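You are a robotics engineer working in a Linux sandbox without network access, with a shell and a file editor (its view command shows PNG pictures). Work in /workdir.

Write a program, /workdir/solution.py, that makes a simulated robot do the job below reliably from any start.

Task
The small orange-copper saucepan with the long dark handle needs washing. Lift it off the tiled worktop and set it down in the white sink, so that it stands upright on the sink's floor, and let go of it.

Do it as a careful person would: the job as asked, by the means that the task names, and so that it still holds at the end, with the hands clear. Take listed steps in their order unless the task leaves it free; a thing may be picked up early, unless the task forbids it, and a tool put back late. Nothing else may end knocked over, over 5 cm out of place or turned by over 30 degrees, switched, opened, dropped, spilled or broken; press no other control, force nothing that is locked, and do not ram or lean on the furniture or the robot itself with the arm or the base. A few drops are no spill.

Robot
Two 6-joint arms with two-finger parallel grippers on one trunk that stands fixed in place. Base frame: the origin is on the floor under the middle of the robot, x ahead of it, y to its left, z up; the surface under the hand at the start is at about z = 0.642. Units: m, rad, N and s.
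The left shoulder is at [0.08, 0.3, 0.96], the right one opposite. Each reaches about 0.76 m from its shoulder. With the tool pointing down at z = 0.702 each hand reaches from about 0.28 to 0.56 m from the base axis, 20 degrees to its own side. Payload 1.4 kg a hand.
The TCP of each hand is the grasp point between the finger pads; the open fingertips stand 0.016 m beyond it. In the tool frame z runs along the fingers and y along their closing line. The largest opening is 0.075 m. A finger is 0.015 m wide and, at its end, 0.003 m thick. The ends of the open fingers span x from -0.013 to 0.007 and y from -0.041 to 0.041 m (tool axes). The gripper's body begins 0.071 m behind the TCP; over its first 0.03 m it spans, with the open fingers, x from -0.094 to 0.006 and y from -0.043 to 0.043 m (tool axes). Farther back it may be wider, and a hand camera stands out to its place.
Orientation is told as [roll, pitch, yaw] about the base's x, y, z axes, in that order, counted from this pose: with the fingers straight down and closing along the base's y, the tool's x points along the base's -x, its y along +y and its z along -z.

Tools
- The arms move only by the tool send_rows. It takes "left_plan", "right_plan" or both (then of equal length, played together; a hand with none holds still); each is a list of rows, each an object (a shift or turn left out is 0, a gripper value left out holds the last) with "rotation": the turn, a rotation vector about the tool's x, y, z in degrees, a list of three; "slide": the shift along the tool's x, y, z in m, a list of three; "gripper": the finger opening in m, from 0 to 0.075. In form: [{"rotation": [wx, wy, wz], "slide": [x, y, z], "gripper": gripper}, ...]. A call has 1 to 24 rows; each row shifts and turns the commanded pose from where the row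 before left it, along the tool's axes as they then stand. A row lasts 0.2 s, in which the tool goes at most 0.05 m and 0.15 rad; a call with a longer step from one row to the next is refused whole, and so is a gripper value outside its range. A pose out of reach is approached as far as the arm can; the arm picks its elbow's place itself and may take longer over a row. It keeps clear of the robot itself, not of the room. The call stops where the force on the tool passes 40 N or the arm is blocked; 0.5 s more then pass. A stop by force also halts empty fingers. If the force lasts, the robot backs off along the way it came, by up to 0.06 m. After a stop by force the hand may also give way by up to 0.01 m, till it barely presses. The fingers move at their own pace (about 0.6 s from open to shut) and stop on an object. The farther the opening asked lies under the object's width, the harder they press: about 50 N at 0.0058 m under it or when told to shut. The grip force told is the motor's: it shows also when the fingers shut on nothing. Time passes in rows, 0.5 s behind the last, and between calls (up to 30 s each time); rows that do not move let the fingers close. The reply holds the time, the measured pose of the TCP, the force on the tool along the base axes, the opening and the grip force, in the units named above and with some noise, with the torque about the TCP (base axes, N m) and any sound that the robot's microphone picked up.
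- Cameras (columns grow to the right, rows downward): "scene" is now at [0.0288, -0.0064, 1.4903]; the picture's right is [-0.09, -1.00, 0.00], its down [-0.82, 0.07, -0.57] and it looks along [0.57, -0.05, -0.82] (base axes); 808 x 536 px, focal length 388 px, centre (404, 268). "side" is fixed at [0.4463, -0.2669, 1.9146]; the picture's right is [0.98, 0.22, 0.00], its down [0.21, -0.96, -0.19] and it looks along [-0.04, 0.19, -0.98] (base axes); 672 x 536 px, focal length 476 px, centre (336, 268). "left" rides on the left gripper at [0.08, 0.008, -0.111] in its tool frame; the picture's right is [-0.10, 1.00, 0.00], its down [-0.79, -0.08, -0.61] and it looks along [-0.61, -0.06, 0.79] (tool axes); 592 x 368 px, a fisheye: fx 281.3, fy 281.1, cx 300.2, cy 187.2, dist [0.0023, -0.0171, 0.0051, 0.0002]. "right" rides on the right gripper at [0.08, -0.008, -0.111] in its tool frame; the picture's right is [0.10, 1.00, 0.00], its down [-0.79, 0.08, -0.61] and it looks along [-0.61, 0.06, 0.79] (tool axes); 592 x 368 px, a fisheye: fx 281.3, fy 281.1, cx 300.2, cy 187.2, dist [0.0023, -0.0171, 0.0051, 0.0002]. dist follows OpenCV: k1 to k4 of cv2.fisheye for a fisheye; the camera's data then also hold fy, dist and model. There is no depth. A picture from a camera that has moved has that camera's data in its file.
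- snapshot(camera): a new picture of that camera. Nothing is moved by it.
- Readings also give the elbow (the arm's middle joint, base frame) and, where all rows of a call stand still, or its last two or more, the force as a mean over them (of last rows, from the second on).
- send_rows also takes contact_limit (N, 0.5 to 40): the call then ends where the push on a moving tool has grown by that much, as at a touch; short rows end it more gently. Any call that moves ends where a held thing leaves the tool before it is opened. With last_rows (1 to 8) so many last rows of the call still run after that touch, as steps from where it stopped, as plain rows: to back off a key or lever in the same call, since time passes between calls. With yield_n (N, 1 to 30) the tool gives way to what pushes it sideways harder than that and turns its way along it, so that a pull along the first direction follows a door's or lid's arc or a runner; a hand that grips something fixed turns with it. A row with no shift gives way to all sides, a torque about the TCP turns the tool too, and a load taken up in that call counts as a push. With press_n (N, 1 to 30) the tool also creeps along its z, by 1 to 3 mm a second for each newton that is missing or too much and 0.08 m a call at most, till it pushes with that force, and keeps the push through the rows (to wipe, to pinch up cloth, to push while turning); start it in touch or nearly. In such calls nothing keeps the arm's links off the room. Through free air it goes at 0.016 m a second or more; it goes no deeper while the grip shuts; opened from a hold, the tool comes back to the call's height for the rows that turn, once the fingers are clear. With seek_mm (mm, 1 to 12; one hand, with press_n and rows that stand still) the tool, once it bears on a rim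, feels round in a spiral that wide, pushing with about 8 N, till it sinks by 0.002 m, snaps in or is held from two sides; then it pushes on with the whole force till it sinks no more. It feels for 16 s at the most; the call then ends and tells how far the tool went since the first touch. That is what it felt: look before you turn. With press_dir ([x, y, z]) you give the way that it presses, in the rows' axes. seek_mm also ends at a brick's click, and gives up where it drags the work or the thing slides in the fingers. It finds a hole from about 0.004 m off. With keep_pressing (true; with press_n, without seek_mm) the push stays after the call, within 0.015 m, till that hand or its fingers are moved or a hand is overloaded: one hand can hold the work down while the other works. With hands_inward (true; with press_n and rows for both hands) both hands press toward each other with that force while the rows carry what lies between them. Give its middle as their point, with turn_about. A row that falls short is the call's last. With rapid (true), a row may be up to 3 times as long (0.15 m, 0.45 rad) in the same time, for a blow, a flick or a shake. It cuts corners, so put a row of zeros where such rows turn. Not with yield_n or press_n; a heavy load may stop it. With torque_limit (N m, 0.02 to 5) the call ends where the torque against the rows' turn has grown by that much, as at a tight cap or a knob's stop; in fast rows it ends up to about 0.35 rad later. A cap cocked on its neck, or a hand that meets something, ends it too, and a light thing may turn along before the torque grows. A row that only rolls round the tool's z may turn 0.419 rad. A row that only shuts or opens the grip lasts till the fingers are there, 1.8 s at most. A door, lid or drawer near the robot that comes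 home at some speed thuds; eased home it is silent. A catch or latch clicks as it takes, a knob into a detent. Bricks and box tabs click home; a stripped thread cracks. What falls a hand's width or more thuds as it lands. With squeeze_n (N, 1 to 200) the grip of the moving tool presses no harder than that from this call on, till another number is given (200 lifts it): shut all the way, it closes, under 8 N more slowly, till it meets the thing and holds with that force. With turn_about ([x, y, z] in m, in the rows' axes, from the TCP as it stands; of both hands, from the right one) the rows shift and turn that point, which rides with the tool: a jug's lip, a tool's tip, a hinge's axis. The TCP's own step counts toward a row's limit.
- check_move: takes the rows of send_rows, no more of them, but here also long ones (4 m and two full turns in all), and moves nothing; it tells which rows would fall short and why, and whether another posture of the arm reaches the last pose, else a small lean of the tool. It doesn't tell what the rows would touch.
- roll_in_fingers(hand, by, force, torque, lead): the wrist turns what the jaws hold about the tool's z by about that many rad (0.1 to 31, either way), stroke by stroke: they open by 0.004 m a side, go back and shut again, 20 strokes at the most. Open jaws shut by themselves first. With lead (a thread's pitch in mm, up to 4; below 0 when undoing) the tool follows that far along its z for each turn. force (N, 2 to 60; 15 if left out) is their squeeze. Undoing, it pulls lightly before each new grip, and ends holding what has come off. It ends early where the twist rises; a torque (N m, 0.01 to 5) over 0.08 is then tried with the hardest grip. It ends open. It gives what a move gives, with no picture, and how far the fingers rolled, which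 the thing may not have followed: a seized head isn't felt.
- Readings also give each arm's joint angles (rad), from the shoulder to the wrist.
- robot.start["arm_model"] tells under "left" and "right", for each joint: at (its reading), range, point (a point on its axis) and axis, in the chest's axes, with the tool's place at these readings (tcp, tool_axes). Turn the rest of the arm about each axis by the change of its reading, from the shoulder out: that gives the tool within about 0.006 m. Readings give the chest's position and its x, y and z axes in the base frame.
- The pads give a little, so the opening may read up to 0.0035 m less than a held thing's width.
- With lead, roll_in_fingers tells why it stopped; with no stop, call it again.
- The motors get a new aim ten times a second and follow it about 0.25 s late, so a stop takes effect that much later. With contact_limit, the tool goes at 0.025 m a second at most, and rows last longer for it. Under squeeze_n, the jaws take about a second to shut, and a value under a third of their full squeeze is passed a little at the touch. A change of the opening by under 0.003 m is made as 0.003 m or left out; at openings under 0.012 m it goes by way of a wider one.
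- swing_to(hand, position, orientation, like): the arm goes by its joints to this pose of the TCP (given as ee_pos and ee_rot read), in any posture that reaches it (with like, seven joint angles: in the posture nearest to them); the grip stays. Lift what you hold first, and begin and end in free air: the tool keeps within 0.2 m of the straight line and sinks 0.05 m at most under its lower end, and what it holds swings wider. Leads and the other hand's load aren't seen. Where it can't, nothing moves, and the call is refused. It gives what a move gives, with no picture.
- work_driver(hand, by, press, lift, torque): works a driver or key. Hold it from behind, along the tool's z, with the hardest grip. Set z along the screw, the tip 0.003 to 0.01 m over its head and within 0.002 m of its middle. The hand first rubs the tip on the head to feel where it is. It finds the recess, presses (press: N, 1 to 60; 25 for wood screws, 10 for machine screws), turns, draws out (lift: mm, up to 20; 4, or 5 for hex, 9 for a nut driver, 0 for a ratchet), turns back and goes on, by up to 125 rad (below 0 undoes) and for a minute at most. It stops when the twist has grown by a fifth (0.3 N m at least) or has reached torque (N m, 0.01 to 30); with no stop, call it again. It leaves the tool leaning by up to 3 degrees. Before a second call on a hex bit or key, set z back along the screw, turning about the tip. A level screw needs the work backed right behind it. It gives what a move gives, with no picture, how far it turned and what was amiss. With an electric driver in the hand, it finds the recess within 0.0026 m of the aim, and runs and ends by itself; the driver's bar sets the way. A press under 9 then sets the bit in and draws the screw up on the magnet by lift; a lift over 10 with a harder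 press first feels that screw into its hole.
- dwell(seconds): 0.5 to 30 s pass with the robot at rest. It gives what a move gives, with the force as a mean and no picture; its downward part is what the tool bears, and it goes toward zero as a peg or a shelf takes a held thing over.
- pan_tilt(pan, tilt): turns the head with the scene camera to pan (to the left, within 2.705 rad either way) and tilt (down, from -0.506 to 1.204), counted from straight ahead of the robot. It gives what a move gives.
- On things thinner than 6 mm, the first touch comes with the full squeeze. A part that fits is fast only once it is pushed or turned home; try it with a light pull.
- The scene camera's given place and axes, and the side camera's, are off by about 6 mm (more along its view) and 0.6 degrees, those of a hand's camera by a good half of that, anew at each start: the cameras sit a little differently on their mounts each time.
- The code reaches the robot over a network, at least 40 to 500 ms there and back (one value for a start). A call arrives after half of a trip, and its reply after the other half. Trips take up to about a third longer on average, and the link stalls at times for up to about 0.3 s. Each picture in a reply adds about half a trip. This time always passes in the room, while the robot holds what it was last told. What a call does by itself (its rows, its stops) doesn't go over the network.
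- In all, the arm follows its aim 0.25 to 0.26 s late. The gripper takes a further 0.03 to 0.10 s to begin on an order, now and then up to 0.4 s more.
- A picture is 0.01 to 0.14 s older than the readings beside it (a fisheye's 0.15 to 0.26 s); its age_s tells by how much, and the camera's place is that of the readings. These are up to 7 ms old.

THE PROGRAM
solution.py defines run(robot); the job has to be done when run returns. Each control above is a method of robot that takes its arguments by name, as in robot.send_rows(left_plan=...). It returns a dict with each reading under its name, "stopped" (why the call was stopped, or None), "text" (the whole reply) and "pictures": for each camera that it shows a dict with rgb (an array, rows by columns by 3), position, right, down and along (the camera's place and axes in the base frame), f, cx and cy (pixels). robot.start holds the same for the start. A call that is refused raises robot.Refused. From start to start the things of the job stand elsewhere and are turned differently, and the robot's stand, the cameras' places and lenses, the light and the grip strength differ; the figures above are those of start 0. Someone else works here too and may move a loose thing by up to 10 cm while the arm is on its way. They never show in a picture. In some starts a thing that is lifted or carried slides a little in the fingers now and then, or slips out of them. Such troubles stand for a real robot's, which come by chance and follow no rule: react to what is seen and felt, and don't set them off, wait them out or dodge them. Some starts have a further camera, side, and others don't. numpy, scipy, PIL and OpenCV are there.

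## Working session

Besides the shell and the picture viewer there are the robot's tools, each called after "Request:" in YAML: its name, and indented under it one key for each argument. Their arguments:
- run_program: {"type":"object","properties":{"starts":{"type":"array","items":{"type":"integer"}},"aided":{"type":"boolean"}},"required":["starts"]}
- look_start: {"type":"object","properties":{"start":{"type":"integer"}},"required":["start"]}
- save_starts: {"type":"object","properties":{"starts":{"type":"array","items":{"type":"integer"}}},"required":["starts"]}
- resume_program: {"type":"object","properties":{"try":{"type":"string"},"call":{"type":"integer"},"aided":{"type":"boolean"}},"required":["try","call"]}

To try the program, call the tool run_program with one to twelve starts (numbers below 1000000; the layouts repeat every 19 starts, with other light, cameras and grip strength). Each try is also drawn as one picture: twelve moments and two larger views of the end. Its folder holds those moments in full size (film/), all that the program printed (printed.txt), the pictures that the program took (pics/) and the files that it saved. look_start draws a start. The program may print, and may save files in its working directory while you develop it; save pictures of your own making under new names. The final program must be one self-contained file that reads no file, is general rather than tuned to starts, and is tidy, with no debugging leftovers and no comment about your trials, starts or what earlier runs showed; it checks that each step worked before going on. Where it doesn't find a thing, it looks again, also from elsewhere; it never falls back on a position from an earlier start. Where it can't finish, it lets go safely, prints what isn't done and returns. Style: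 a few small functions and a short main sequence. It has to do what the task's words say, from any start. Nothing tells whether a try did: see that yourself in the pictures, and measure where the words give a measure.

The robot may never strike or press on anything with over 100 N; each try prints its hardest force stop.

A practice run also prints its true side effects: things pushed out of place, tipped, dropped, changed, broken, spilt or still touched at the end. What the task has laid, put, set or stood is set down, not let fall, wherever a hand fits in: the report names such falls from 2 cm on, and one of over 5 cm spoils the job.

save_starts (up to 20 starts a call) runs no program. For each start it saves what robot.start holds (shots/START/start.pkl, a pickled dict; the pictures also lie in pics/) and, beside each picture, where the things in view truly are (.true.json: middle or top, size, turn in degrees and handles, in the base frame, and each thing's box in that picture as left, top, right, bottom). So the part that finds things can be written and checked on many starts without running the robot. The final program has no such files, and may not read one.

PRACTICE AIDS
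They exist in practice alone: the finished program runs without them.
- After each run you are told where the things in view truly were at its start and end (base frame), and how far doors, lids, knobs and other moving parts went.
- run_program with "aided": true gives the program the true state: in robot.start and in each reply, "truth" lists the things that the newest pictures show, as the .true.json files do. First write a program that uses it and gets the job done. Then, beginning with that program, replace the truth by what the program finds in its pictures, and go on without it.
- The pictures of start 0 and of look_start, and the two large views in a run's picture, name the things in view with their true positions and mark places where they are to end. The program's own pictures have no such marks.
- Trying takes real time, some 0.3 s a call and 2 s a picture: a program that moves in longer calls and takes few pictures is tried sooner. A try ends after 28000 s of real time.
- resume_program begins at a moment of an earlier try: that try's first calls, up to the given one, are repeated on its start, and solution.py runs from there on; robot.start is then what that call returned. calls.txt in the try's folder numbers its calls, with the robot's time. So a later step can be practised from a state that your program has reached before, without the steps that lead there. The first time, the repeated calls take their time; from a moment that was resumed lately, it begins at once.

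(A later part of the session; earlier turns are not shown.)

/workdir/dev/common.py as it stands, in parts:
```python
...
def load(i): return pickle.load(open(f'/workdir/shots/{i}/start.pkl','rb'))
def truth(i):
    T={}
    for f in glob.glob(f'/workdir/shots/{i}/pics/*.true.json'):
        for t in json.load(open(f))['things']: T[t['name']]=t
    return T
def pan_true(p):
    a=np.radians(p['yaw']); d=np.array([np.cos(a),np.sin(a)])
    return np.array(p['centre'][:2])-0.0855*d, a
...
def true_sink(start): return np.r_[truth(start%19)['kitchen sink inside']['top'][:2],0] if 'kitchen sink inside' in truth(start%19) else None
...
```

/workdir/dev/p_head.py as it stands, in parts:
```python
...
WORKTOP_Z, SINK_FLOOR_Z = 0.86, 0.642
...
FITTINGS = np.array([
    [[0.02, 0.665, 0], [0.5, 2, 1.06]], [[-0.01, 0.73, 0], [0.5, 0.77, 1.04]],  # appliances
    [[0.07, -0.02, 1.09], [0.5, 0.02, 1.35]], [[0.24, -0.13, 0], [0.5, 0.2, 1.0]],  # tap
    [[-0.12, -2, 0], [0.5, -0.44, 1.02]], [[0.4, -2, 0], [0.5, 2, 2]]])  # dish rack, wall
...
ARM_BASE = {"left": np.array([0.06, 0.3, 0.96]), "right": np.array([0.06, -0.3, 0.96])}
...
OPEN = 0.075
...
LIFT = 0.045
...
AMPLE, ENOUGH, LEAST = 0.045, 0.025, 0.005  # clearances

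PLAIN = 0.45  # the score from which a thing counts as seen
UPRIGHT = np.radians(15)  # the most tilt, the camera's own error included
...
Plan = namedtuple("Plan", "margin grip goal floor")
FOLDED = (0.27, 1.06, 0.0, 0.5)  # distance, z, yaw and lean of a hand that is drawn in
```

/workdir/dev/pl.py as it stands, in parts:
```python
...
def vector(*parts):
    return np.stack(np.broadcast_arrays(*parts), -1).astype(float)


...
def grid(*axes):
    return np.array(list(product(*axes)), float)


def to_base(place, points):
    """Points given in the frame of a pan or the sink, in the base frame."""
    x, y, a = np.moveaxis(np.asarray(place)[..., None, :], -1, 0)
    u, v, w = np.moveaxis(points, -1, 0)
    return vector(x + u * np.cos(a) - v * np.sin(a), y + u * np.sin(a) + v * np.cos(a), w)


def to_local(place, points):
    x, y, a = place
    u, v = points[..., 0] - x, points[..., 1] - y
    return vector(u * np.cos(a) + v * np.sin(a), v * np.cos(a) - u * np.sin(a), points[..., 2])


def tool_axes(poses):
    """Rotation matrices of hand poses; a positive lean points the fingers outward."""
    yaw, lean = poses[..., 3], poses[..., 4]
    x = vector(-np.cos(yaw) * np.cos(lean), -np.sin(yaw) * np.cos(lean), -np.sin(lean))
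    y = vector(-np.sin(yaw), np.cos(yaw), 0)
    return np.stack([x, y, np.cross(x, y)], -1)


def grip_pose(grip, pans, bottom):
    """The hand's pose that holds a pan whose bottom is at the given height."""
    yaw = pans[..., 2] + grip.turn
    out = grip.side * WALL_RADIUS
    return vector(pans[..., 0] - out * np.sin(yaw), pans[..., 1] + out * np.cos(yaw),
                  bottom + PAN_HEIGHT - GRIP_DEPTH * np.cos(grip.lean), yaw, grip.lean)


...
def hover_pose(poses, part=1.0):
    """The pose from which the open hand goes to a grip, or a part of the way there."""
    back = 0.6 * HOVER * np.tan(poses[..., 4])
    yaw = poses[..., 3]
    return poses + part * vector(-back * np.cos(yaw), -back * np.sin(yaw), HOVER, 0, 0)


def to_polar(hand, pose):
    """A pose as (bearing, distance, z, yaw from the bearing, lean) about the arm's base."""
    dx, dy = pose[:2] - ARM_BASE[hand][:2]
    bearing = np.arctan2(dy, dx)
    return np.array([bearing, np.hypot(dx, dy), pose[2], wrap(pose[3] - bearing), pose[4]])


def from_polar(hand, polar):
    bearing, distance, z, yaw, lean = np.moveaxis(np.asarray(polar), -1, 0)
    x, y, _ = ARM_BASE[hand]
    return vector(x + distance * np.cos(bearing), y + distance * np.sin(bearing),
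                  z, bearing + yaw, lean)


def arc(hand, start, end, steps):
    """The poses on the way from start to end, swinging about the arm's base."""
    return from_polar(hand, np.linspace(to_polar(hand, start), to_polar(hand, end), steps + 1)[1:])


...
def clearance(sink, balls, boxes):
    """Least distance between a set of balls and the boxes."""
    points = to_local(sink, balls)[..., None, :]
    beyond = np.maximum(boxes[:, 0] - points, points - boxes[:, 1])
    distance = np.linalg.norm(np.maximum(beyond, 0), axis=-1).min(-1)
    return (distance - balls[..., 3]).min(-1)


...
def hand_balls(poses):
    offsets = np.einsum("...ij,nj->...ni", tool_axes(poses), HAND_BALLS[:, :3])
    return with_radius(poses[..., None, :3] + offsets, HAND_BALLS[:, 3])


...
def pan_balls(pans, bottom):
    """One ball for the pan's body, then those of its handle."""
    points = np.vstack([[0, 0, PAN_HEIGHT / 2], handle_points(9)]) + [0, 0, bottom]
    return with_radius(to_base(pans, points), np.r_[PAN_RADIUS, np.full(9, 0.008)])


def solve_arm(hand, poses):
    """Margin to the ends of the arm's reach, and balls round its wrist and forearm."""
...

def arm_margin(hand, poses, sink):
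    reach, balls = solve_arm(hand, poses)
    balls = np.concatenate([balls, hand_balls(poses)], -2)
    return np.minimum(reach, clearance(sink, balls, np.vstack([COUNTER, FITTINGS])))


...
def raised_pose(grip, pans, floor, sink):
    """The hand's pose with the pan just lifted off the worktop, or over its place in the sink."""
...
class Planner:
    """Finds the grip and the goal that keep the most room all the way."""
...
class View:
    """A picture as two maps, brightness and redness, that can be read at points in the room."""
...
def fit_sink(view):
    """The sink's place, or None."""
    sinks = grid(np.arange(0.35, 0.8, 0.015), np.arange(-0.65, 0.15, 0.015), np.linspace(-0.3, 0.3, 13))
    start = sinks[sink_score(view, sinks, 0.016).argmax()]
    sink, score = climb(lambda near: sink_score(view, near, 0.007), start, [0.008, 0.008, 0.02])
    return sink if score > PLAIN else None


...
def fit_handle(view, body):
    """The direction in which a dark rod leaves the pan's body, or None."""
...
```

```bash
cd /workdir/dev; sed -i 's/^PLAIN = 0.45/PLAIN = 0.5/' p_head.py; cat > p_arm.py <<'E'


# ---------------------------------------------------------------- moving

class Trouble(Exception):
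    """A step did not work as planned."""


class Arm:
    """One arm. Its command is the pose aimed at plus an allowance for its sag under a load."""

    def __init__(self, robot, hand):
        self.robot, self.hand, self.reply = robot, hand, robot.start
        self.reset()

    def read(self, name):
        return self.reply[f"{self.hand}_{name}"]

    def view(self):
        return View(self.robot.snapshot(camera=self.hand)["pictures"][self.hand])

    def measured(self):
        """The hand's pose and its axes, as read."""
        turn = Rotation.from_euler("xyz", self.read("ee_rot"))
        yaw, pitch, _ = turn.as_euler("ZYX")
        return np.r_[self.read("ee_pos"), yaw, -pitch], turn.as_matrix() @ np.diag([-1, 1, -1])

    def reset(self):
        self.aim, axes = self.measured()
        self.command, self.allowance = (self.aim[:3], axes), np.zeros(6)

    def error(self):
        return self.measured()[0][:3] - self.aim[:3]

    def sag(self):
        """The shift and turn, in tool axes, from where the hand is to its command."""
        pose, axes = self.measured()
        turn = Rotation.from_matrix(axes.T @ self.command[1]).as_rotvec()
        return np.r_[(self.command[0] - pose[:3]) @ axes, turn]

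    def holds_wall(self):
        return 0.002 < self.read("finger_gap") < 0.014

    def send(self, rows):
        """Play the rows; tells whether all of them were reached."""
        self.reply = self.robot.send_rows(**{f"{self.hand}_plan": rows})
        reached = not self.reply["stopped"] and "out of reach" not in self.reply["text"]
        if not reached:
            self.reset()
        if self.reply["stopped"]:
            raise Trouble(self.reply["stopped"])
        return reached

    def commands(self, pose, allowance, steps):
        way = np.vstack([self.aim, arc(self.hand, self.aim, pose, steps)])
        extra, axes = np.linspace(self.allowance, allowance, steps + 1), tool_axes(way)
        return (way[:, :3] + np.einsum("nij,nj->ni", axes, extra[:, :3]),
                axes @ Rotation.from_rotvec(extra[:, 3:]).as_matrix())

    def rows_to(self, pose, allowance, pace):
        points, axes = self.commands(pose, allowance, 20)
        turns = Rotation.from_matrix(axes[:-1].transpose(0, 2, 1) @ axes[1:]).magnitude()
        length = 20 * max(np.linalg.norm(np.diff(points, axis=0), axis=1).max(), 0.27 * turns.max())
        points, axes = self.commands(pose, allowance, int(length / pace) + 1)
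        rows = []
        for point, frame in zip(points[1:], axes[1:]):
            last_point, last_frame = self.command
            turn = Rotation.from_matrix(last_frame.T @ frame).as_rotvec(degrees=True)
            rows.append({"slide": ((point - last_point) @ last_frame).tolist(), "rotation": turn.tolist()})
            self.command = point, frame
        self.aim, self.allowance = pose, allowance
        return rows

    def move(self, *poses, pace=0.03, loaded=False):
        """Swing through the poses, by about pace (m) a row."""
        allowance = self.sag() if loaded else np.zeros(6)
        rows = sum((self.rows_to(within_reach(self.hand, pose), allowance, pace) for pose in poses), [])
        reached = all(self.send(rows[first:first + 24]) for first in range(0, len(rows), 24))
        if not reached and np.linalg.norm(self.aim[:3] - poses[-1][:3]) > 0.04:
            raise Trouble(f"the {self.hand} arm fell short")

    def rise(self, height):
        self.move(self.aim + [0, 0, height, 0, 0], pace=0.012)

    def fingers(self, opening):
        self.send([{"gripper": opening}, {}, {}])

    def swing(self, bearing):
        """Draw the hand in, high over the worktop, and turn it to this bearing."""
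        now = to_polar(self.hand, self.aim)[0]
        self.move(from_polar(self.hand, [now, *FOLDED]), from_polar(self.hand, [bearing, *FOLDED]))

    def park(self):
        """Rise clear of the pan, then go aside, out of the head camera's view."""
        if self.aim[2] < CLEAR_Z:
            self.move(np.r_[self.aim[:2], CLEAR_Z, self.aim[3], max(self.aim[4], 0.35)], pace=0.02)
        self.swing(np.sign(ARM_BASE[self.hand][1]) * 1.15)
        self.fingers(OPEN)
        self.reset()
E
cat > p_job.py <<'E'


# ---------------------------------------------------------------- the job

def views(robot, arms):
    """Views of the worktop and the sink from one place after another."""
    for pan, tilt in HEAD_POSES:
        robot.pan_tilt(pan=pan, tilt=tilt)
        yield View(robot.snapshot(camera="scene")["pictures"]["scene"])
    for arm, bearing in product(arms.values(), (-0.25, 0.3)):
        arm.swing(bearing)
        arm.move(from_polar(arm.hand, [bearing, *LOOKOUT]))
        view = arm.view()
        arm.park()
        yield view


def find_sink(robot, arms):
    for view in views(robot, arms):
        if (sink := fit_sink(view)) is not None:
            return sink
    raise Trouble("the sink was not found")


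def find_pan(robot, arms, sink):
    """The pan's place, and the height of the worktop or sink floor that it stands on."""
    places = to_base(sink, np.vstack([
        grid(np.arange(-0.24, 0.3, 0.012), np.arange(0.33, 1.0, 0.012), [WORKTOP_Z]),
        grid(np.arange(-0.12, 0.13, 0.012), np.arange(-0.26, 0.27, 0.012), [SINK_FLOOR_Z])]))
    for view in views(robot, arms):
        body = fit_body(view, places)
        for floor in (WORKTOP_Z, SINK_FLOOR_Z):
            if body is not None and abs(body[2] - floor) < 0.05:
                body = view.eye + (body - view.eye) * (floor - view.eye[2]) / (body[2] - view.eye[2])
                if (direction := fit_handle(view, body)) is not None:
                    return np.r_[body[:2], direction], floor
    raise Trouble("it was not seen standing upright anywhere")


def take_hold(arm, grip, pan):
    """Pinch the pan's wall, steered by the hand's camera. Gives the pan's place as the arm sees it."""
    body = np.r_[pan[:2], WORKTOP_Z]
    arm.swing(to_polar(arm.hand, grip_pose(grip, pan, WORKTOP_Z))[0])
    for part, leeway in ((1, 0.05), (1, 0.015), (0.1, 0.025)):
        arm.move(hover_pose(grip_pose(grip, pan, body[2]), part), pace=0.015 if part < 1 else 0.03)
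        expected, body = body, fit_body(arm.view(), body + grid(*[np.linspace(-leeway, leeway, 9)] * 3))
        if body is None or np.linalg.norm((body - expected)[:2]) > leeway:
            raise Trouble("the pan is not where it was")
        pan = np.r_[body[:2], pan[2]]
    arm.move(grip_pose(grip, pan, body[2]) - np.r_[np.clip(arm.error(), -0.01, 0.01), 0, 0], pace=0.012)
    arm.fingers(0)
    if not arm.holds_wall():
        raise Trouble("the fingers missed the pan's wall")
    return pan


def lift(arm, raised):
    """Raise the hand, allowing more and more for its sag, until the pan hangs free."""
    arm.move((arm.aim + raised) / 2, pace=0.015)
    for _ in range(4):
        arm.move(raised, pace=0.015, loaded=True)
        if arm.error()[2] > -0.008:
            break
    if not arm.holds_wall():
        raise Trouble("the pan slipped out")


def lower_until_borne(arm):
    """Lower the held pan until something takes its weight off the arm."""
    arm.move(arm.aim, pace=0.012)
    while arm.holds_wall() and arm.error()[2] < 0.004 and arm.aim[2] > SINK_FLOOR_Z - 0.02:
        arm.rise(-0.008)
    if arm.error()[2] > 0.012:
        arm.rise(arm.error()[2] - 0.006)


def set_down(arm, raised, low):
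    """Carry the pan over its place and down, until it rests there."""
    arm.move(raised, low + [0, 0, LIFT, 0, 0], pace=CARRY_PACE, loaded=True)
    arm.move(low + [0, 0, 0.008, 0, 0], pace=0.012, loaded=True)
    arm.move(low, pace=0.012)
    lower_until_borne(arm)
    if arm.holds_wall() and arm.aim[2] > low[2] + 0.05:
        raise Trouble("the pan is caught on something")


def let_go(arm):
    """Open the fingers once the pan rests, and take the hand away."""
    if arm.holds_wall():
        lower_until_borne(arm)
    if arm.read("finger_gap") > 0.002:
        arm.fingers(OPEN)
    if arm.aim[2] < CLEAR_Z:
        arm.move(hover_pose(arm.aim), pace=0.015)
    arm.park()


def transfer(arm, plan, pan, sink):
    """Take the pan from the worktop to the plan's goal; if the way is barred, put it back."""
    pan = take_hold(arm, plan.grip, pan)
    low, offset = arm.measured()[0], arm.measured()[0][2] - grip_pose(plan.grip, pan, WORKTOP_Z)[2]
    raised = raised_pose(plan.grip, pan, WORKTOP_Z, sink) + [0, 0, offset, 0, 0]
    over = raised_pose(plan.grip, plan.goal, plan.floor, sink) + [0, 0, offset, 0, 0]
    lift(arm, raised)
    try:
        set_down(arm, over, grip_pose(plan.grip, plan.goal, plan.floor) + [0, 0, offset, 0, 0])
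    except Trouble:
        if arm.holds_wall():
            arm.move(np.r_[arm.aim[:2], raised[2], arm.aim[3:]], loaded=True)
            set_down(arm, raised, low)
        raise


def put_pan_in_sink(robot, arms):
    for arm in arms.values():
        arm.park()
    sink = find_sink(robot, arms)
    planner = Planner(sink)
    for attempts_left in reversed(range(ATTEMPTS + 1)):
        pan, floor = find_pan(robot, arms, sink)
        if floor == SINK_FLOOR_Z:
            return
        plan = planner.choose(pan)
        if plan is None or not attempts_left:
            raise Trouble("no safe way to carry it was found")
        arm = arms[plan.grip.hand]
        try:
            transfer(arm, plan, pan, sink)
        except Trouble as trouble:
            print(f"Starting afresh: {trouble}.")
        let_go(arm)


def run(robot):
    arms = {hand: Arm(robot, hand) for hand in ARM_BASE}
    try:
        put_pan_in_sink(robot, arms)
        print("The saucepan stands upright in the sink.")
    except (Trouble, robot.Refused) as trouble:
        print(f"Not done: the saucepan does not stand in the sink ({trouble}).")
E
python3 - <<'E'
h=open('/workdir/dev/p_head.py').read()
h=h.replace("that is drawn in\n","""that is drawn in
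LOOKOUT = (0.36, 1.03, 0.0, 0.15)  # the same of a hand that looks round
CLEAR_Z = 0.99  # from this height on a hand passes over the pan
HEAD_POSES = [(0.0, 0.95), (-0.35, 1.05), (0.4, 0.9)]
CARRY_PACE = 0.03
ATTEMPTS = 12
""")
open('/workdir/dev/p_head.py','w').write(h)
p=open('/workdir/dev/p_plan.py').read()
p=p.replace("def arm_margin(hand","""def within_reach(hand, pose):
    \"\"\"The pose, drawn in a little if the arm cannot reach it.\"\"\"
    poses = from_polar(hand, to_polar(hand, pose) - vector(0, np.arange(0, 0.08, 0.005), 0, 0, 0))
    return poses[np.argmax(solve_arm(hand, poses)[0] > LEAST)]


def arm_margin(hand""")
open('/workdir/dev/p_plan.py','w').write(p)
E
cat > p_dbg.py <<'E'


import pickle
LOG=open('log.txt','w'); DATA=[]; CTX={}
def say(*a): print(*a,file=LOG,flush=True)
_print=print
def print(*a,**k):
    _print(*a,**k)
    if 'file' not in k: say('PRINT',*a)
def things(r): 
    t=r.get('truth') or []; t=t['things'] if isinstance(t,dict) else t
    return {x['name']:x for x in t}
def pan_of(r):
    p=things(r).get('small copper saucepan')
    if p is None: return None,'-'
    a=np.radians(p['yaw']); b=np.array(p['centre'][:2])-.0855*np.array([np.cos(a),np.sin(a)])
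    return np.r_[b,a],'PAN %s %d tilt %d foot %.3f dh %.3f'%(b.round(3),p['yaw'],p['tilt'],p['foot_top_z'][0],p['handles'][0][2]-p['centre'][2]-.037)
def log(arm,r,aim,cmd):
    keep=arm.aim,arm.command; arm.aim,arm.command=aim,cmd
    m,ax=arm.measured(); s=arm.sag()
    say('  t%.1f %s'%(r['time_s'],arm.hand[0]),np.array2string(arm.aim,precision=3,suppress_small=True),'e',(arm.error()*1000).round(0).astype(int),np.degrees(Rotation.from_matrix(tool_axes(arm.aim).T@ax).as_rotvec()).round(0).astype(int),'sag',((ax@s[:3])*1000).round().astype(int),np.degrees(s[3:]).round().astype(int),'Fz',arm.read('contact_force')[2],'gap',arm.read('finger_gap'),arm.read('gripper_force'),pan_of(r)[1],(r['stopped'] or '')[:70],[l[:150] for l in r['text'].split('\n') if 'reach' in l or 'sound' in l or 'heard' in l] or '')
    arm.aim,arm.command=keep
_send=Arm.send
def send(self,rows):
    aim,cmd=self.aim,self.command
    try: return _send(self,rows)
    finally: log(self,self.reply,aim,cmd)
Arm.send=send
_climb=climb
def climb(*a): CTX['climb']=_climb(*a); return CTX['climb']
_fit_body=fit_body
def fit_body(view,places):
    b=_fit_body(view,places); p,f=CTX['climb']; say('    fit',CTX['cam'],b is not None and b.round(3),np.degrees(p[3:]).round(),'%.2f'%f,'around',places.mean(0).round(3) if len(places)<1500 else '',CTX['truth']); return b
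_choose=Planner.choose
def choose(self,pan):
    plan=_choose(self,pan); g=plan and plan.grip; CTX['grip']=g and (g._asdict(),pan)
    say('PLAN',pan.round(3),plan and (round(plan.margin,3),g.hand,g.side,np.degrees([g.lean,g.turn]).round(),to_local(self.sink,plan.goal)[:2].round(2),round(np.degrees(plan.goal[2])),plan.floor),'sink',self.sink.round(3)); return plan
Planner.choose=choose
class Proxy:
    def __init__(s,r): s.r=r
    def __getattr__(s,n): return getattr(s.r,n)
    def snapshot(s,camera):
        r=s.r.snapshot(camera=camera); CTX['cam']=camera; CTX['truth']=pan_of(r)[1]
        DATA.append(dict(tag='look' if camera=='scene' else 'hand',cam=camera,pic=r['pictures'][camera],things=things(r),extra=CTX.get('grip')))
        pickle.dump(DATA,open('data.pkl','wb')); return r
_run=run
def run(robot): _run(Proxy(robot))
E
cat > build.sh <<'E'
#!/bin/sh
cd /workdir/dev
cat p_head.py p_plan.py p_see.py p_arm.py p_job.py > pl.py
cat pl.py "$@" > ../solution.py
E
chmod +x build.sh; ./build.sh p_dbg.py; python3 - <<'E'
from common import *; from pl import *
class R: pass
for i in range(19):
    s=load(i); S=true_sink(i); b,a=pan_true(truth(i)['small copper saucepan']); pan=np.r_[b,a]; out=[]
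    for h in ARM_BASE:
        r=R(); r.start=s; arm=Arm(r,h); p0=arm.aim
        p1=within_reach(h,np.r_[p0[:2],CLEAR_Z,p0[3],max(p0[4],.35)]); b0=to_polar(h,p1)[0]; p2=from_polar(h,[b0,*FOLDED]); p3=from_polar(h,[np.sign(ARM_BASE[h][1])*1.15,*FOLDED])
        way=np.vstack([p0,arc(h,p0,p1,10),arc(h,p1,p2,10),arc(h,p2,p3,10)])
        reach,balls=solve_arm(h,way); balls=np.concatenate([balls,hand_balls(way)],-2); c=clearance(S,balls,FITTINGS)
        pb=pan_balls(pan,WORKTOP_Z); d=(np.linalg.norm(balls[...,None,:3]-pb[:,:3],axis=-1)-balls[...,None,3]-pb[:,3]).min((1,2))
        out.append('%s %s reach %.3f fit %.3f/%.3f pan %.3f/%.3f'%(h[0],p0[:3].round(2),reach.min(),c[0],c.min(),d[0],d.min()))
    print(i,*out)
E
```

```text
0 l [0.31 0.3  0.89] reach 0.159 fit 0.130/0.130 pan 0.032/0.032 r [ 0.4  -0.3   0.88] reach 0.159 fit 0.057/0.057 pan 0.325/0.323
1 l [0.38 0.41 0.89] reach 0.159 fit 0.038/0.038 pan 0.086/0.086 r [ 0.4  -0.3   0.88] reach 0.159 fit 0.100/0.100 pan 0.377/0.377
2 l [0.4  0.3  0.89] reach 0.159 fit 0.102/0.102 pan 0.090/0.090 r [ 0.4  -0.3   0.89] reach 0.159 fit 0.103/0.103 pan 0.300/0.300
3 l [0.5  0.3  0.88] reach 0.048 fit -0.012/-0.012 pan 0.029/0.029 r [ 0.4  -0.3   0.89] reach 0.159 fit 0.052/0.052 pan 0.294/0.292
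4 l [0.4  0.3  0.89] reach 0.159 fit 0.024/0.024 pan 0.029/0.029 r [ 0.39 -0.3   0.89] reach 0.159 fit 0.123/0.123 pan 0.142/0.142
5 l [0.5  0.3  0.89] reach 0.046 fit 0.041/0.041 pan 0.025/0.025 r [ 0.4  -0.3   0.88] reach 0.159 fit 0.102/0.102 pan 0.406/0.406
6 l [0.5  0.3  0.89] reach 0.047 fit -0.014/-0.014 pan 0.011/0.011 r [ 0.4  -0.3   0.88] reach 0.159 fit 0.054/0.054 pan 0.262/0.260
7 l [0.31 0.3  0.88] reach 0.159 fit 0.087/0.087 pan 0.033/0.033 r [ 0.4  -0.3   0.88] reach 0.159 fit 0.057/0.057 pan 0.358/0.358
8 l [0.27 0.59 0.89] reach 0.136 fit 0.176/0.176 pan 0.087/0.087 r [ 0.4  -0.3   0.88] reach 0.159 fit 0.122/0.122 pan 0.487/0.487
9 l [0.25 0.6  0.89] reach 0.130 fit 0.161/0.161 pan 0.076/0.076 r [ 0.39 -0.3   0.88] reach 0.159 fit 0.059/0.059 pan 0.447/0.446
10 l [0.31 0.3  0.89] reach 0.159 fit 0.128/0.128 pan 0.036/0.036 r [ 0.4  -0.3   0.88] reach 0.159 fit 0.058/0.058 pan 0.281/0.281
11 l [0.4  0.3  0.89] reach 0.159 fit 0.023/0.023 pan 0.051/0.051 r [ 0.4  -0.3   0.88] reach 0.159 fit 0.121/0.121 pan 0.302/0.302
12 l [0.31 0.3  0.89] reach 0.159 fit 0.148/0.148 pan 0.068/0.068 r [ 0.4  -0.3   0.88] reach 0.159 fit 0.099/0.099 pan 0.322/0.320
13 l [0.31 0.3  0.89] reach 0.159 fit 0.148/0.148 pan 0.092/0.092 r [ 0.39 -0.3   0.88] reach 0.159 fit 0.101/0.101 pan 0.250/0.250
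14 l [0.28 0.58 0.89] reach 0.142 fit 0.180/0.180 pan 0.046/0.046 r [ 0.4  -0.3   0.88] reach 0.159 fit 0.103/0.103 pan 0.490/0.490
15 l [0.38 0.41 0.89] reach 0.159 fit 0.038/0.038 pan 0.022/0.022 r [ 0.4  -0.3   0.88] reach 0.159 fit 0.100/0.100 pan 0.449/0.447
16 l [0.27 0.59 0.89] reach 0.138 fit 0.123/0.123 pan 0.224/0.224 r [ 0.4  -0.3   0.88] reach 0.159 fit 0.083/0.083 pan 0.370/0.370
17 l [0.38 0.41 0.89] reach 0.159 fit -0.011/-0.011 pan 0.055/0.053 r [ 0.39 -0.3   0.88] reach 0.159 fit 0.054/0.054 pan 0.415/0.415
18 l [0.4  0.3  0.89] reach 0.159 fit 0.035/0.035 pan 0.031/0.031 r [ 0.4  -0.3   0.88] reach 0.159 fit 0.053/0.053 pan 0.309/0.308
```

```bash
cd /workdir; ls; ls dev runs; cat dev/build.sh; wc -l dev/p_*.py solution.py
```

```text
dev
pics
runs
shots
solution.py
start0
dev:
brief.py
build.sh
common.py
lib0.py
mont.py
ortho.py
ov.py
p_aided.py
p_arm.py
p_dbg.py
p_exp.py
p_head.py
p_job.py
p_plan.py
p_plan_v1.py
p_see.py
pl.py
t2.py
tcal.py
thand.py
tin.py
tplan.py
tscene.py
tsee.py

runs:
002_start1
003_start1
004_start0
004_start1
005_start2
005_start3
005_start8
006_start3
006_start6
007_start22
007_start23
007_start24
007_start26
007_start28
007_start29
007_start30
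007_start31
008_start0
#!/bin/sh
cd /workdir/dev
cat p_head.py p_plan.py p_see.py p_arm.py p_job.py > pl.py
cat pl.py "$@" > ../solution.py
   46 dev/p_aided.py
   99 dev/p_arm.py
   47 dev/p_dbg.py
   15 dev/p_exp.py
   63 dev/p_head.py
  140 dev/p_job.py
  257 dev/p_plan.py
  234 dev/p_plan_v1.py
  109 dev/p_see.py
  715 solution.py
 1725 total
```

```bash
cd /workdir/dev; cat p_head.py p_plan.py
```

```text
"""Put the copper saucepan into the sink.

The pan is pinched by its wall, which keeps it level (by the handle it swings down).
Where no single arm reaches both the pan and the sink's floor, the left one first
sets it on the worktop's corner beside the sink, and the right one takes it from there.

A pan or the sink is placed by (x, y, direction); a hand by (x, y, z, yaw, lean).
"""
from collections import namedtuple
from functools import cache
from itertools import product

import cv2
import numpy as np
from scipy.spatial.transform import Rotation

# The kitchen, with the middle of the sink as the origin of x and y.
WORKTOP_Z, SINK_FLOOR_Z = 0.86, 0.642
SINK_INNER, SINK_OUTER = np.array([0.188, 0.324]), np.array([0.22, 0.355])
DRAIN_RADIUS = 0.045
SAFE_X = -0.14  # a lifted pan stays this far in, clear of the worktop's front edge
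CORNER = np.array([[SAFE_X, 0.415], [-0.08, 0.44]])  # between these the pan changes hands
COUNTER = np.array([  # boxes: lowest and highest corner
    [[-0.23, -2, 0], [-0.188, 2, 0.86]], [[0.188, -2, 0], [0.5, 2, 0.86]],
    [[-0.23, 0.324, 0], [0.5, 2, 0.86]], [[-0.23, -2, 0], [0.5, -0.324, 0.86]]])
FITTINGS = np.array([
    [[0.02, 0.665, 0], [0.5, 2, 1.06]], [[-0.01, 0.73, 0], [0.5, 0.77, 1.04]],  # appliances
    [[0.07, -0.02, 1.09], [0.5, 0.02, 1.35]], [[0.24, -0.13, 0], [0.5, 0.2, 1.0]],  # tap
    [[-0.12, -2, 0], [0.5, -0.44, 1.02]], [[0.4, -2, 0], [0.5, 2, 2]]])  # dish rack, wall

# The pan. Its handle is given by (distance from the pan's axis, height).
PAN_RADIUS, WALL_RADIUS, PAN_HEIGHT = 0.07, 0.0665, 0.078
HANDLE = np.array([[0.075, 0.067], [0.11, 0.086], [0.24, 0.104]])
LOOKS = np.array([[0, 0], [-0.35, 0.6], [-0.8, 0], [-0.2, -0.25]])  # brightness and redness of its parts

# The robot. The hand is covered by balls (x, y, z, radius) in the tool frame.
ARM_BASE = {"left": np.array([0.06, 0.3, 0.96]), "right": np.array([0.06, -0.3, 0.96])}
UPPER_ARM, FOREARM, WRIST_LINK = 0.264, 0.2523, 0.0738
WRIST_IN_TOOL = np.array([-0.044, 0, -0.1665])
HAND_BALLS = np.array(
    [[x, s * y, z, r] for s in (1, -1) for x, y, z, r in
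     [(-0.005, 0.04, -0.01, 0.012), (-0.02, 0.048, -0.055, 0.024), (-0.065, 0.05, -0.08, 0.028)]]
    + [[-0.044, 0, -0.095, 0.05], [-0.044, 0, -0.16, 0.042],
       [0.04, 0, -0.12, 0.014], [0.085, 0, -0.115, 0.024]])
OPEN = 0.075
LEANS, UPRIGHT_LEAN = np.radians([15, 25, 35, 45, 52]), np.radians(27)

GRIP_DEPTH = 0.042  # from the pan's rim to the TCP, along the fingers
LIFT = 0.045
HOVER = 0.095  # height of the open hand over its gripping place
AMPLE, ENOUGH, LEAST = 0.045, 0.025, 0.005  # clearances

PLAIN = 0.5  # the score from which a thing counts as seen
UPRIGHT = np.radians(15)  # the most tilt, the camera's own error included

Grip = namedtuple("Grip", "hand side lean turn")
Plan = namedtuple("Plan", "margin grip goal floor")
FOLDED = (0.27, 1.06, 0.0, 0.5)  # distance, z, yaw and lean of a hand that is drawn in
LOOKOUT = (0.36, 1.03, 0.0, 0.15)  # the same of a hand that looks round
CLEAR_Z = 0.99  # from this height on a hand passes over the pan
HEAD_POSES = [(0.0, 0.95), (-0.35, 1.05), (0.4, 0.9)]
CARRY_PACE = 0.03
ATTEMPTS = 12


# ---------------------------------------------------------------- geometry

def wrap(angle):
    return (angle + np.pi) % (2 * np.pi) - np.pi


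def vector(*parts):
    return np.stack(np.broadcast_arrays(*parts), -1).astype(float)


def unit(vectors):
    return vectors / (np.linalg.norm(vectors, axis=-1, keepdims=True) + 1e-12)


def grid(*axes):
    return np.array(list(product(*axes)), float)


def to_base(place, points):
    """Points given in the frame of a pan or the sink, in the base frame."""
    x, y, a = np.moveaxis(np.asarray(place)[..., None, :], -1, 0)
    u, v, w = np.moveaxis(points, -1, 0)
    return vector(x + u * np.cos(a) - v * np.sin(a), y + u * np.sin(a) + v * np.cos(a), w)


def to_local(place, points):
    x, y, a = place
    u, v = points[..., 0] - x, points[..., 1] - y
    return vector(u * np.cos(a) + v * np.sin(a), v * np.cos(a) - u * np.sin(a), points[..., 2])


def tool_axes(poses):
    """Rotation matrices of hand poses; a positive lean points the fingers outward."""
    yaw, lean = poses[..., 3], poses[..., 4]
    x = vector(-np.cos(yaw) * np.cos(lean), -np.sin(yaw) * np.cos(lean), -np.sin(lean))
    y = vector(-np.sin(yaw), np.cos(yaw), 0)
    return np.stack([x, y, np.cross(x, y)], -1)


def grip_pose(grip, pans, bottom):
    """The hand's pose that holds a pan whose bottom is at the given height."""
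    yaw = pans[..., 2] + grip.turn
    out = grip.side * WALL_RADIUS
    return vector(pans[..., 0] - out * np.sin(yaw), pans[..., 1] + out * np.cos(yaw),
                  bottom + PAN_HEIGHT - GRIP_DEPTH * np.cos(grip.lean), yaw, grip.lean)


def held_pan(grip, poses):
    """The pan's place when the hand holds it at these poses."""
    yaw, out = poses[..., 3], grip.side * WALL_RADIUS
    return vector(poses[..., 0] + out * np.sin(yaw), poses[..., 1] - out * np.cos(yaw),
                  yaw - grip.turn)


def hover_pose(poses, part=1.0):
    """The pose from which the open hand goes to a grip, or a part of the way there."""
    back = 0.6 * HOVER * np.tan(poses[..., 4])
    yaw = poses[..., 3]
    return poses + part * vector(-back * np.cos(yaw), -back * np.sin(yaw), HOVER, 0, 0)


def to_polar(hand, pose):
    """A pose as (bearing, distance, z, yaw from the bearing, lean) about the arm's base."""
    dx, dy = pose[:2] - ARM_BASE[hand][:2]
    bearing = np.arctan2(dy, dx)
    return np.array([bearing, np.hypot(dx, dy), pose[2], wrap(pose[3] - bearing), pose[4]])


def from_polar(hand, polar):
    bearing, distance, z, yaw, lean = np.moveaxis(np.asarray(polar), -1, 0)
    x, y, _ = ARM_BASE[hand]
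    return vector(x + distance * np.cos(bearing), y + distance * np.sin(bearing),
                  z, bearing + yaw, lean)


def arc(hand, start, end, steps):
    """The poses on the way from start to end, swinging about the arm's base."""
    return from_polar(hand, np.linspace(to_polar(hand, start), to_polar(hand, end), steps + 1)[1:])


# ---------------------------------------------------------------- planning

def clearance(sink, balls, boxes):
    """Least distance between a set of balls and the boxes."""
    points = to_local(sink, balls)[..., None, :]
    beyond = np.maximum(boxes[:, 0] - points, points - boxes[:, 1])
    distance = np.linalg.norm(np.maximum(beyond, 0), axis=-1).min(-1)
    return (distance - balls[..., 3]).min(-1)


def with_radius(points, radius):
    return vector(*np.moveaxis(points, -1, 0), radius)


def hand_balls(poses):
    offsets = np.einsum("...ij,nj->...ni", tool_axes(poses), HAND_BALLS[:, :3])
    return with_radius(poses[..., None, :3] + offsets, HAND_BALLS[:, 3])


def handle_points(count):
    along = np.linspace(HANDLE[0, 0], HANDLE[-1, 0], count)
    return vector(along, 0, np.interp(along, *HANDLE.T))


def pan_balls(pans, bottom):
    """One ball for the pan's body, then those of its handle."""
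    points = np.vstack([[0, 0, PAN_HEIGHT / 2], handle_points(9)]) + [0, 0, bottom]
    return with_radius(to_base(pans, points), np.r_[PAN_RADIUS, np.full(9, 0.008)])


def solve_arm(hand, poses):
    """Margin to the ends of the arm's reach, and balls round its wrist and forearm."""
    axes, up = tool_axes(poses), np.array([0, 0, 1.0])
    wrist = poses[..., :3] + axes @ WRIST_IN_TOOL - ARM_BASE[hand]
    out = wrist * [1, 1, 0] / np.linalg.norm(wrist[..., :2], axis=-1, keepdims=True)
    pitch = np.arctan2((axes[..., 2] * out).sum(-1), axes[..., 2, 2]) % (2 * np.pi)
    sin, cos = np.sin(pitch)[..., None], np.cos(pitch)[..., None]
    motor = sin * up - cos * out
    roll = np.arctan2((motor * axes[..., 1]).sum(-1), -(motor * axes[..., 0]).sum(-1))
    knuckle = wrist - WRIST_LINK * (sin * out + cos * up)
    far, high = (knuckle * out).sum(-1) - 0.02, knuckle[..., 2]
    span = np.hypot(far, high)
    cosine = (span ** 2 + FOREARM ** 2 - UPPER_ARM ** 2) / (2 * span * FOREARM)
    forearm = np.arctan2(far, high) + np.arccos(np.clip(cosine, -1, 1))
    bend = pitch - forearm - 0.2404
    margin = np.min([2 * (UPPER_ARM + FOREARM - 0.003 - span), span - 0.14,
                     0.4 * (1.536 - abs(bend)), 0.2 * (2.059 - abs(roll))], 0)
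    along = np.sin(forearm)[..., None] * out + np.cos(forearm)[..., None] * up
    points = np.stack([wrist + 0.06 * motor, knuckle, knuckle - 0.08 * along,
                       knuckle - 0.16 * along], -2)
    return margin, with_radius(points + ARM_BASE[hand], 0.042)


def within_reach(hand, pose):
    """The pose, drawn in a little if the arm cannot reach it."""
    poses = from_polar(hand, to_polar(hand, pose) - vector(0, np.arange(0, 0.08, 0.005), 0, 0, 0))
    return poses[np.argmax(solve_arm(hand, poses)[0] > LEAST)]


def arm_margin(hand, poses, sink):
    reach, balls = solve_arm(hand, poses)
    balls = np.concatenate([balls, hand_balls(poses)], -2)
    return np.minimum(reach, clearance(sink, balls, np.vstack([COUNTER, FITTINGS])))


def handle_margin(grip):
    """How far the hand stays from the pan's handle on its way to this grip."""
    pan = np.zeros(3)
    pose = grip_pose(grip, pan, 0)
    hand = np.vstack([hand_balls(hover_pose(pose, part)) for part in (0, 0.25, 0.5, 1)])[:, None]
    handle = pan_balls(pan, 0)[1:]
    distance = np.linalg.norm(hand[..., :3] - handle[:, :3], axis=-1)
    return (distance - hand[..., 3] - handle[:, 3]).min()


def raised_pose(grip, pans, floor, sink):
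    """The hand's pose with the pan just lifted off the worktop, or over its place in the sink."""
    if floor < WORKTOP_Z:
        return grip_pose(grip, pans, WORKTOP_Z + LIFT)
    poses = hover_pose(grip_pose(grip, pans, WORKTOP_Z), LIFT / HOVER)
    inward = np.maximum(0, SAFE_X - to_local(sink, held_pan(grip, poses))[..., 0])
    return poses + vector(inward * np.cos(sink[2]), inward * np.sin(sink[2]), 0, 0, 0)


def station_margin(grip, pans, floor, sink):
    """Margin for taking up or setting down the pan at each of these places."""
    over, low = raised_pose(grip, pans, floor, sink), grip_pose(grip, pans, floor)
    poses = [over, low, hover_pose(low)]
    if floor < WORKTOP_Z:
        poses += [(over + low) / 2, hover_pose(low) + [0, 0, 0.1, 0, 0]]
    return arm_margin(grip.hand, np.array(poses), sink).min(0)


def carry_margin(grip, pan, goal, floor, sink):
    """Margin on the way from the pan's place to the goal."""
    way = arc(grip.hand, raised_pose(grip, pan, WORKTOP_Z, sink),
              raised_pose(grip, goal, floor, sink), 12)
    pans = held_pan(grip, way)
    load = clearance(sink, pan_balls(pans, WORKTOP_Z + LIFT), FITTINGS).min()
    at_start = clearance(sink, pan_balls(pan, WORKTOP_Z), FITTINGS)
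    edge = to_local(sink, pans)[:, 0].min() - SAFE_X + AMPLE
    return min(arm_margin(grip.hand, way, sink).min(), load + max(0, AMPLE - at_start), edge)


def awkwardness(grip):
    """The hold is best with upright fingers and the handle's weight in line with them."""
    return 0.02 * abs(grip.lean - UPRIGHT_LEAN) + 0.012 * abs(np.cos(grip.turn))


def worth(plan):
    return plan.margin - awkwardness(plan.grip) if plan else -1


class Planner:
    """Finds the grip and the goal that keep the most room all the way."""

    def __init__(self, sink):
        self.sink = sink
        turns = np.radians(np.arange(-180, 180, 10))
        grips = sorted((Grip(*g) for g in product(ARM_BASE, (1, -1), LEANS, turns)), key=awkwardness)
        self.grips = {grip: margin for grip in grips if (margin := handle_margin(grip)) > LEAST}
        self.floor = self.floor_places(turns)
        self.corner = self.corner_places(turns)

    def floor_places(self, turns):
        """Places on the sink's floor, with the pan's margin to the walls and the drain."""
        local = grid(np.linspace(-0.08, 0.08, 9), np.linspace(0.21, -0.21, 15), turns)
        places = to_base(self.sink, local) + [0, 0, self.sink[2]]
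        balls = pan_balls(places, SINK_FLOOR_Z)
        margin = np.min([clearance(self.sink, balls[:, :1], COUNTER),
                         0.6 * clearance(self.sink, balls[:, 1:], COUNTER),
                         np.hypot(*local[:, :2].T) - DRAIN_RADIUS - PAN_RADIUS + ENOUGH], 0)
        return places[margin > ENOUGH], margin[margin > ENOUGH]

    def corner_places(self, turns):
        """Places on the worktop's corner, with the worth of the right arm's way on from there."""
        near = to_base(self.sink, vector(*CORNER.T, 0))[0]
        stretch = np.linalg.norm((near - ARM_BASE["right"])[:2])
        x, y = (np.interp(stretch, [0.52, 0.58], ends[::-1]) for ends in CORNER.T)
        places = to_base(self.sink, vector(x, y, turns)) + [0, 0, self.sink[2]]
        return places, np.array([worth(self.best("right", pan, SINK_FLOOR_Z)) for pan in places])

    @cache
    def goals(self, grip, floor):
        """The few best places at which this grip sets the pan down, with their margins."""
        places, margin = self.floor if floor < WORKTOP_Z else self.corner
        near = solve_arm(grip.hand, raised_pose(grip, places, floor, self.sink))[0] > LEAST
        places = places[near]
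        margin = np.minimum(margin[near], station_margin(grip, places, floor, self.sink))
        order = np.argsort(-np.minimum(margin, AMPLE) - 0.02 * places[:, 1])
        return [(places[k], margin[k]) for k in order[:8]]

    def best(self, hand, pan, floor):
        """This hand's best plan from the pan's place to the given floor, or None."""
        best = None
        for grip in (g for g in self.grips if g.hand == hand):
            pick = min(self.grips[grip], station_margin(grip, pan, WORKTOP_Z, self.sink), AMPLE)
            if pick < LEAST or pick - awkwardness(grip) <= worth(best):
                continue
            for goal, place in self.goals(grip, floor):
                carry = carry_margin(grip, pan, goal, floor, self.sink)
                plan = Plan(min(pick, place, carry), grip, goal, floor)
                if plan.margin > LEAST and worth(plan) > worth(best):
                    best = plan
                if carry >= min(pick, place):
                    break
        return best

    def choose(self, pan):
        """Straight into the sink if that is safe enough, else by way of the corner."""
        direct = max((self.best(hand, pan, SINK_FLOOR_Z) for hand in ARM_BASE), key=worth)
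        if worth(direct) >= ENOUGH:
            return direct
        corner = self.best("left", pan, WORKTOP_Z)
        return corner if corner and corner.margin > worth(direct) + LEAST else direct
```

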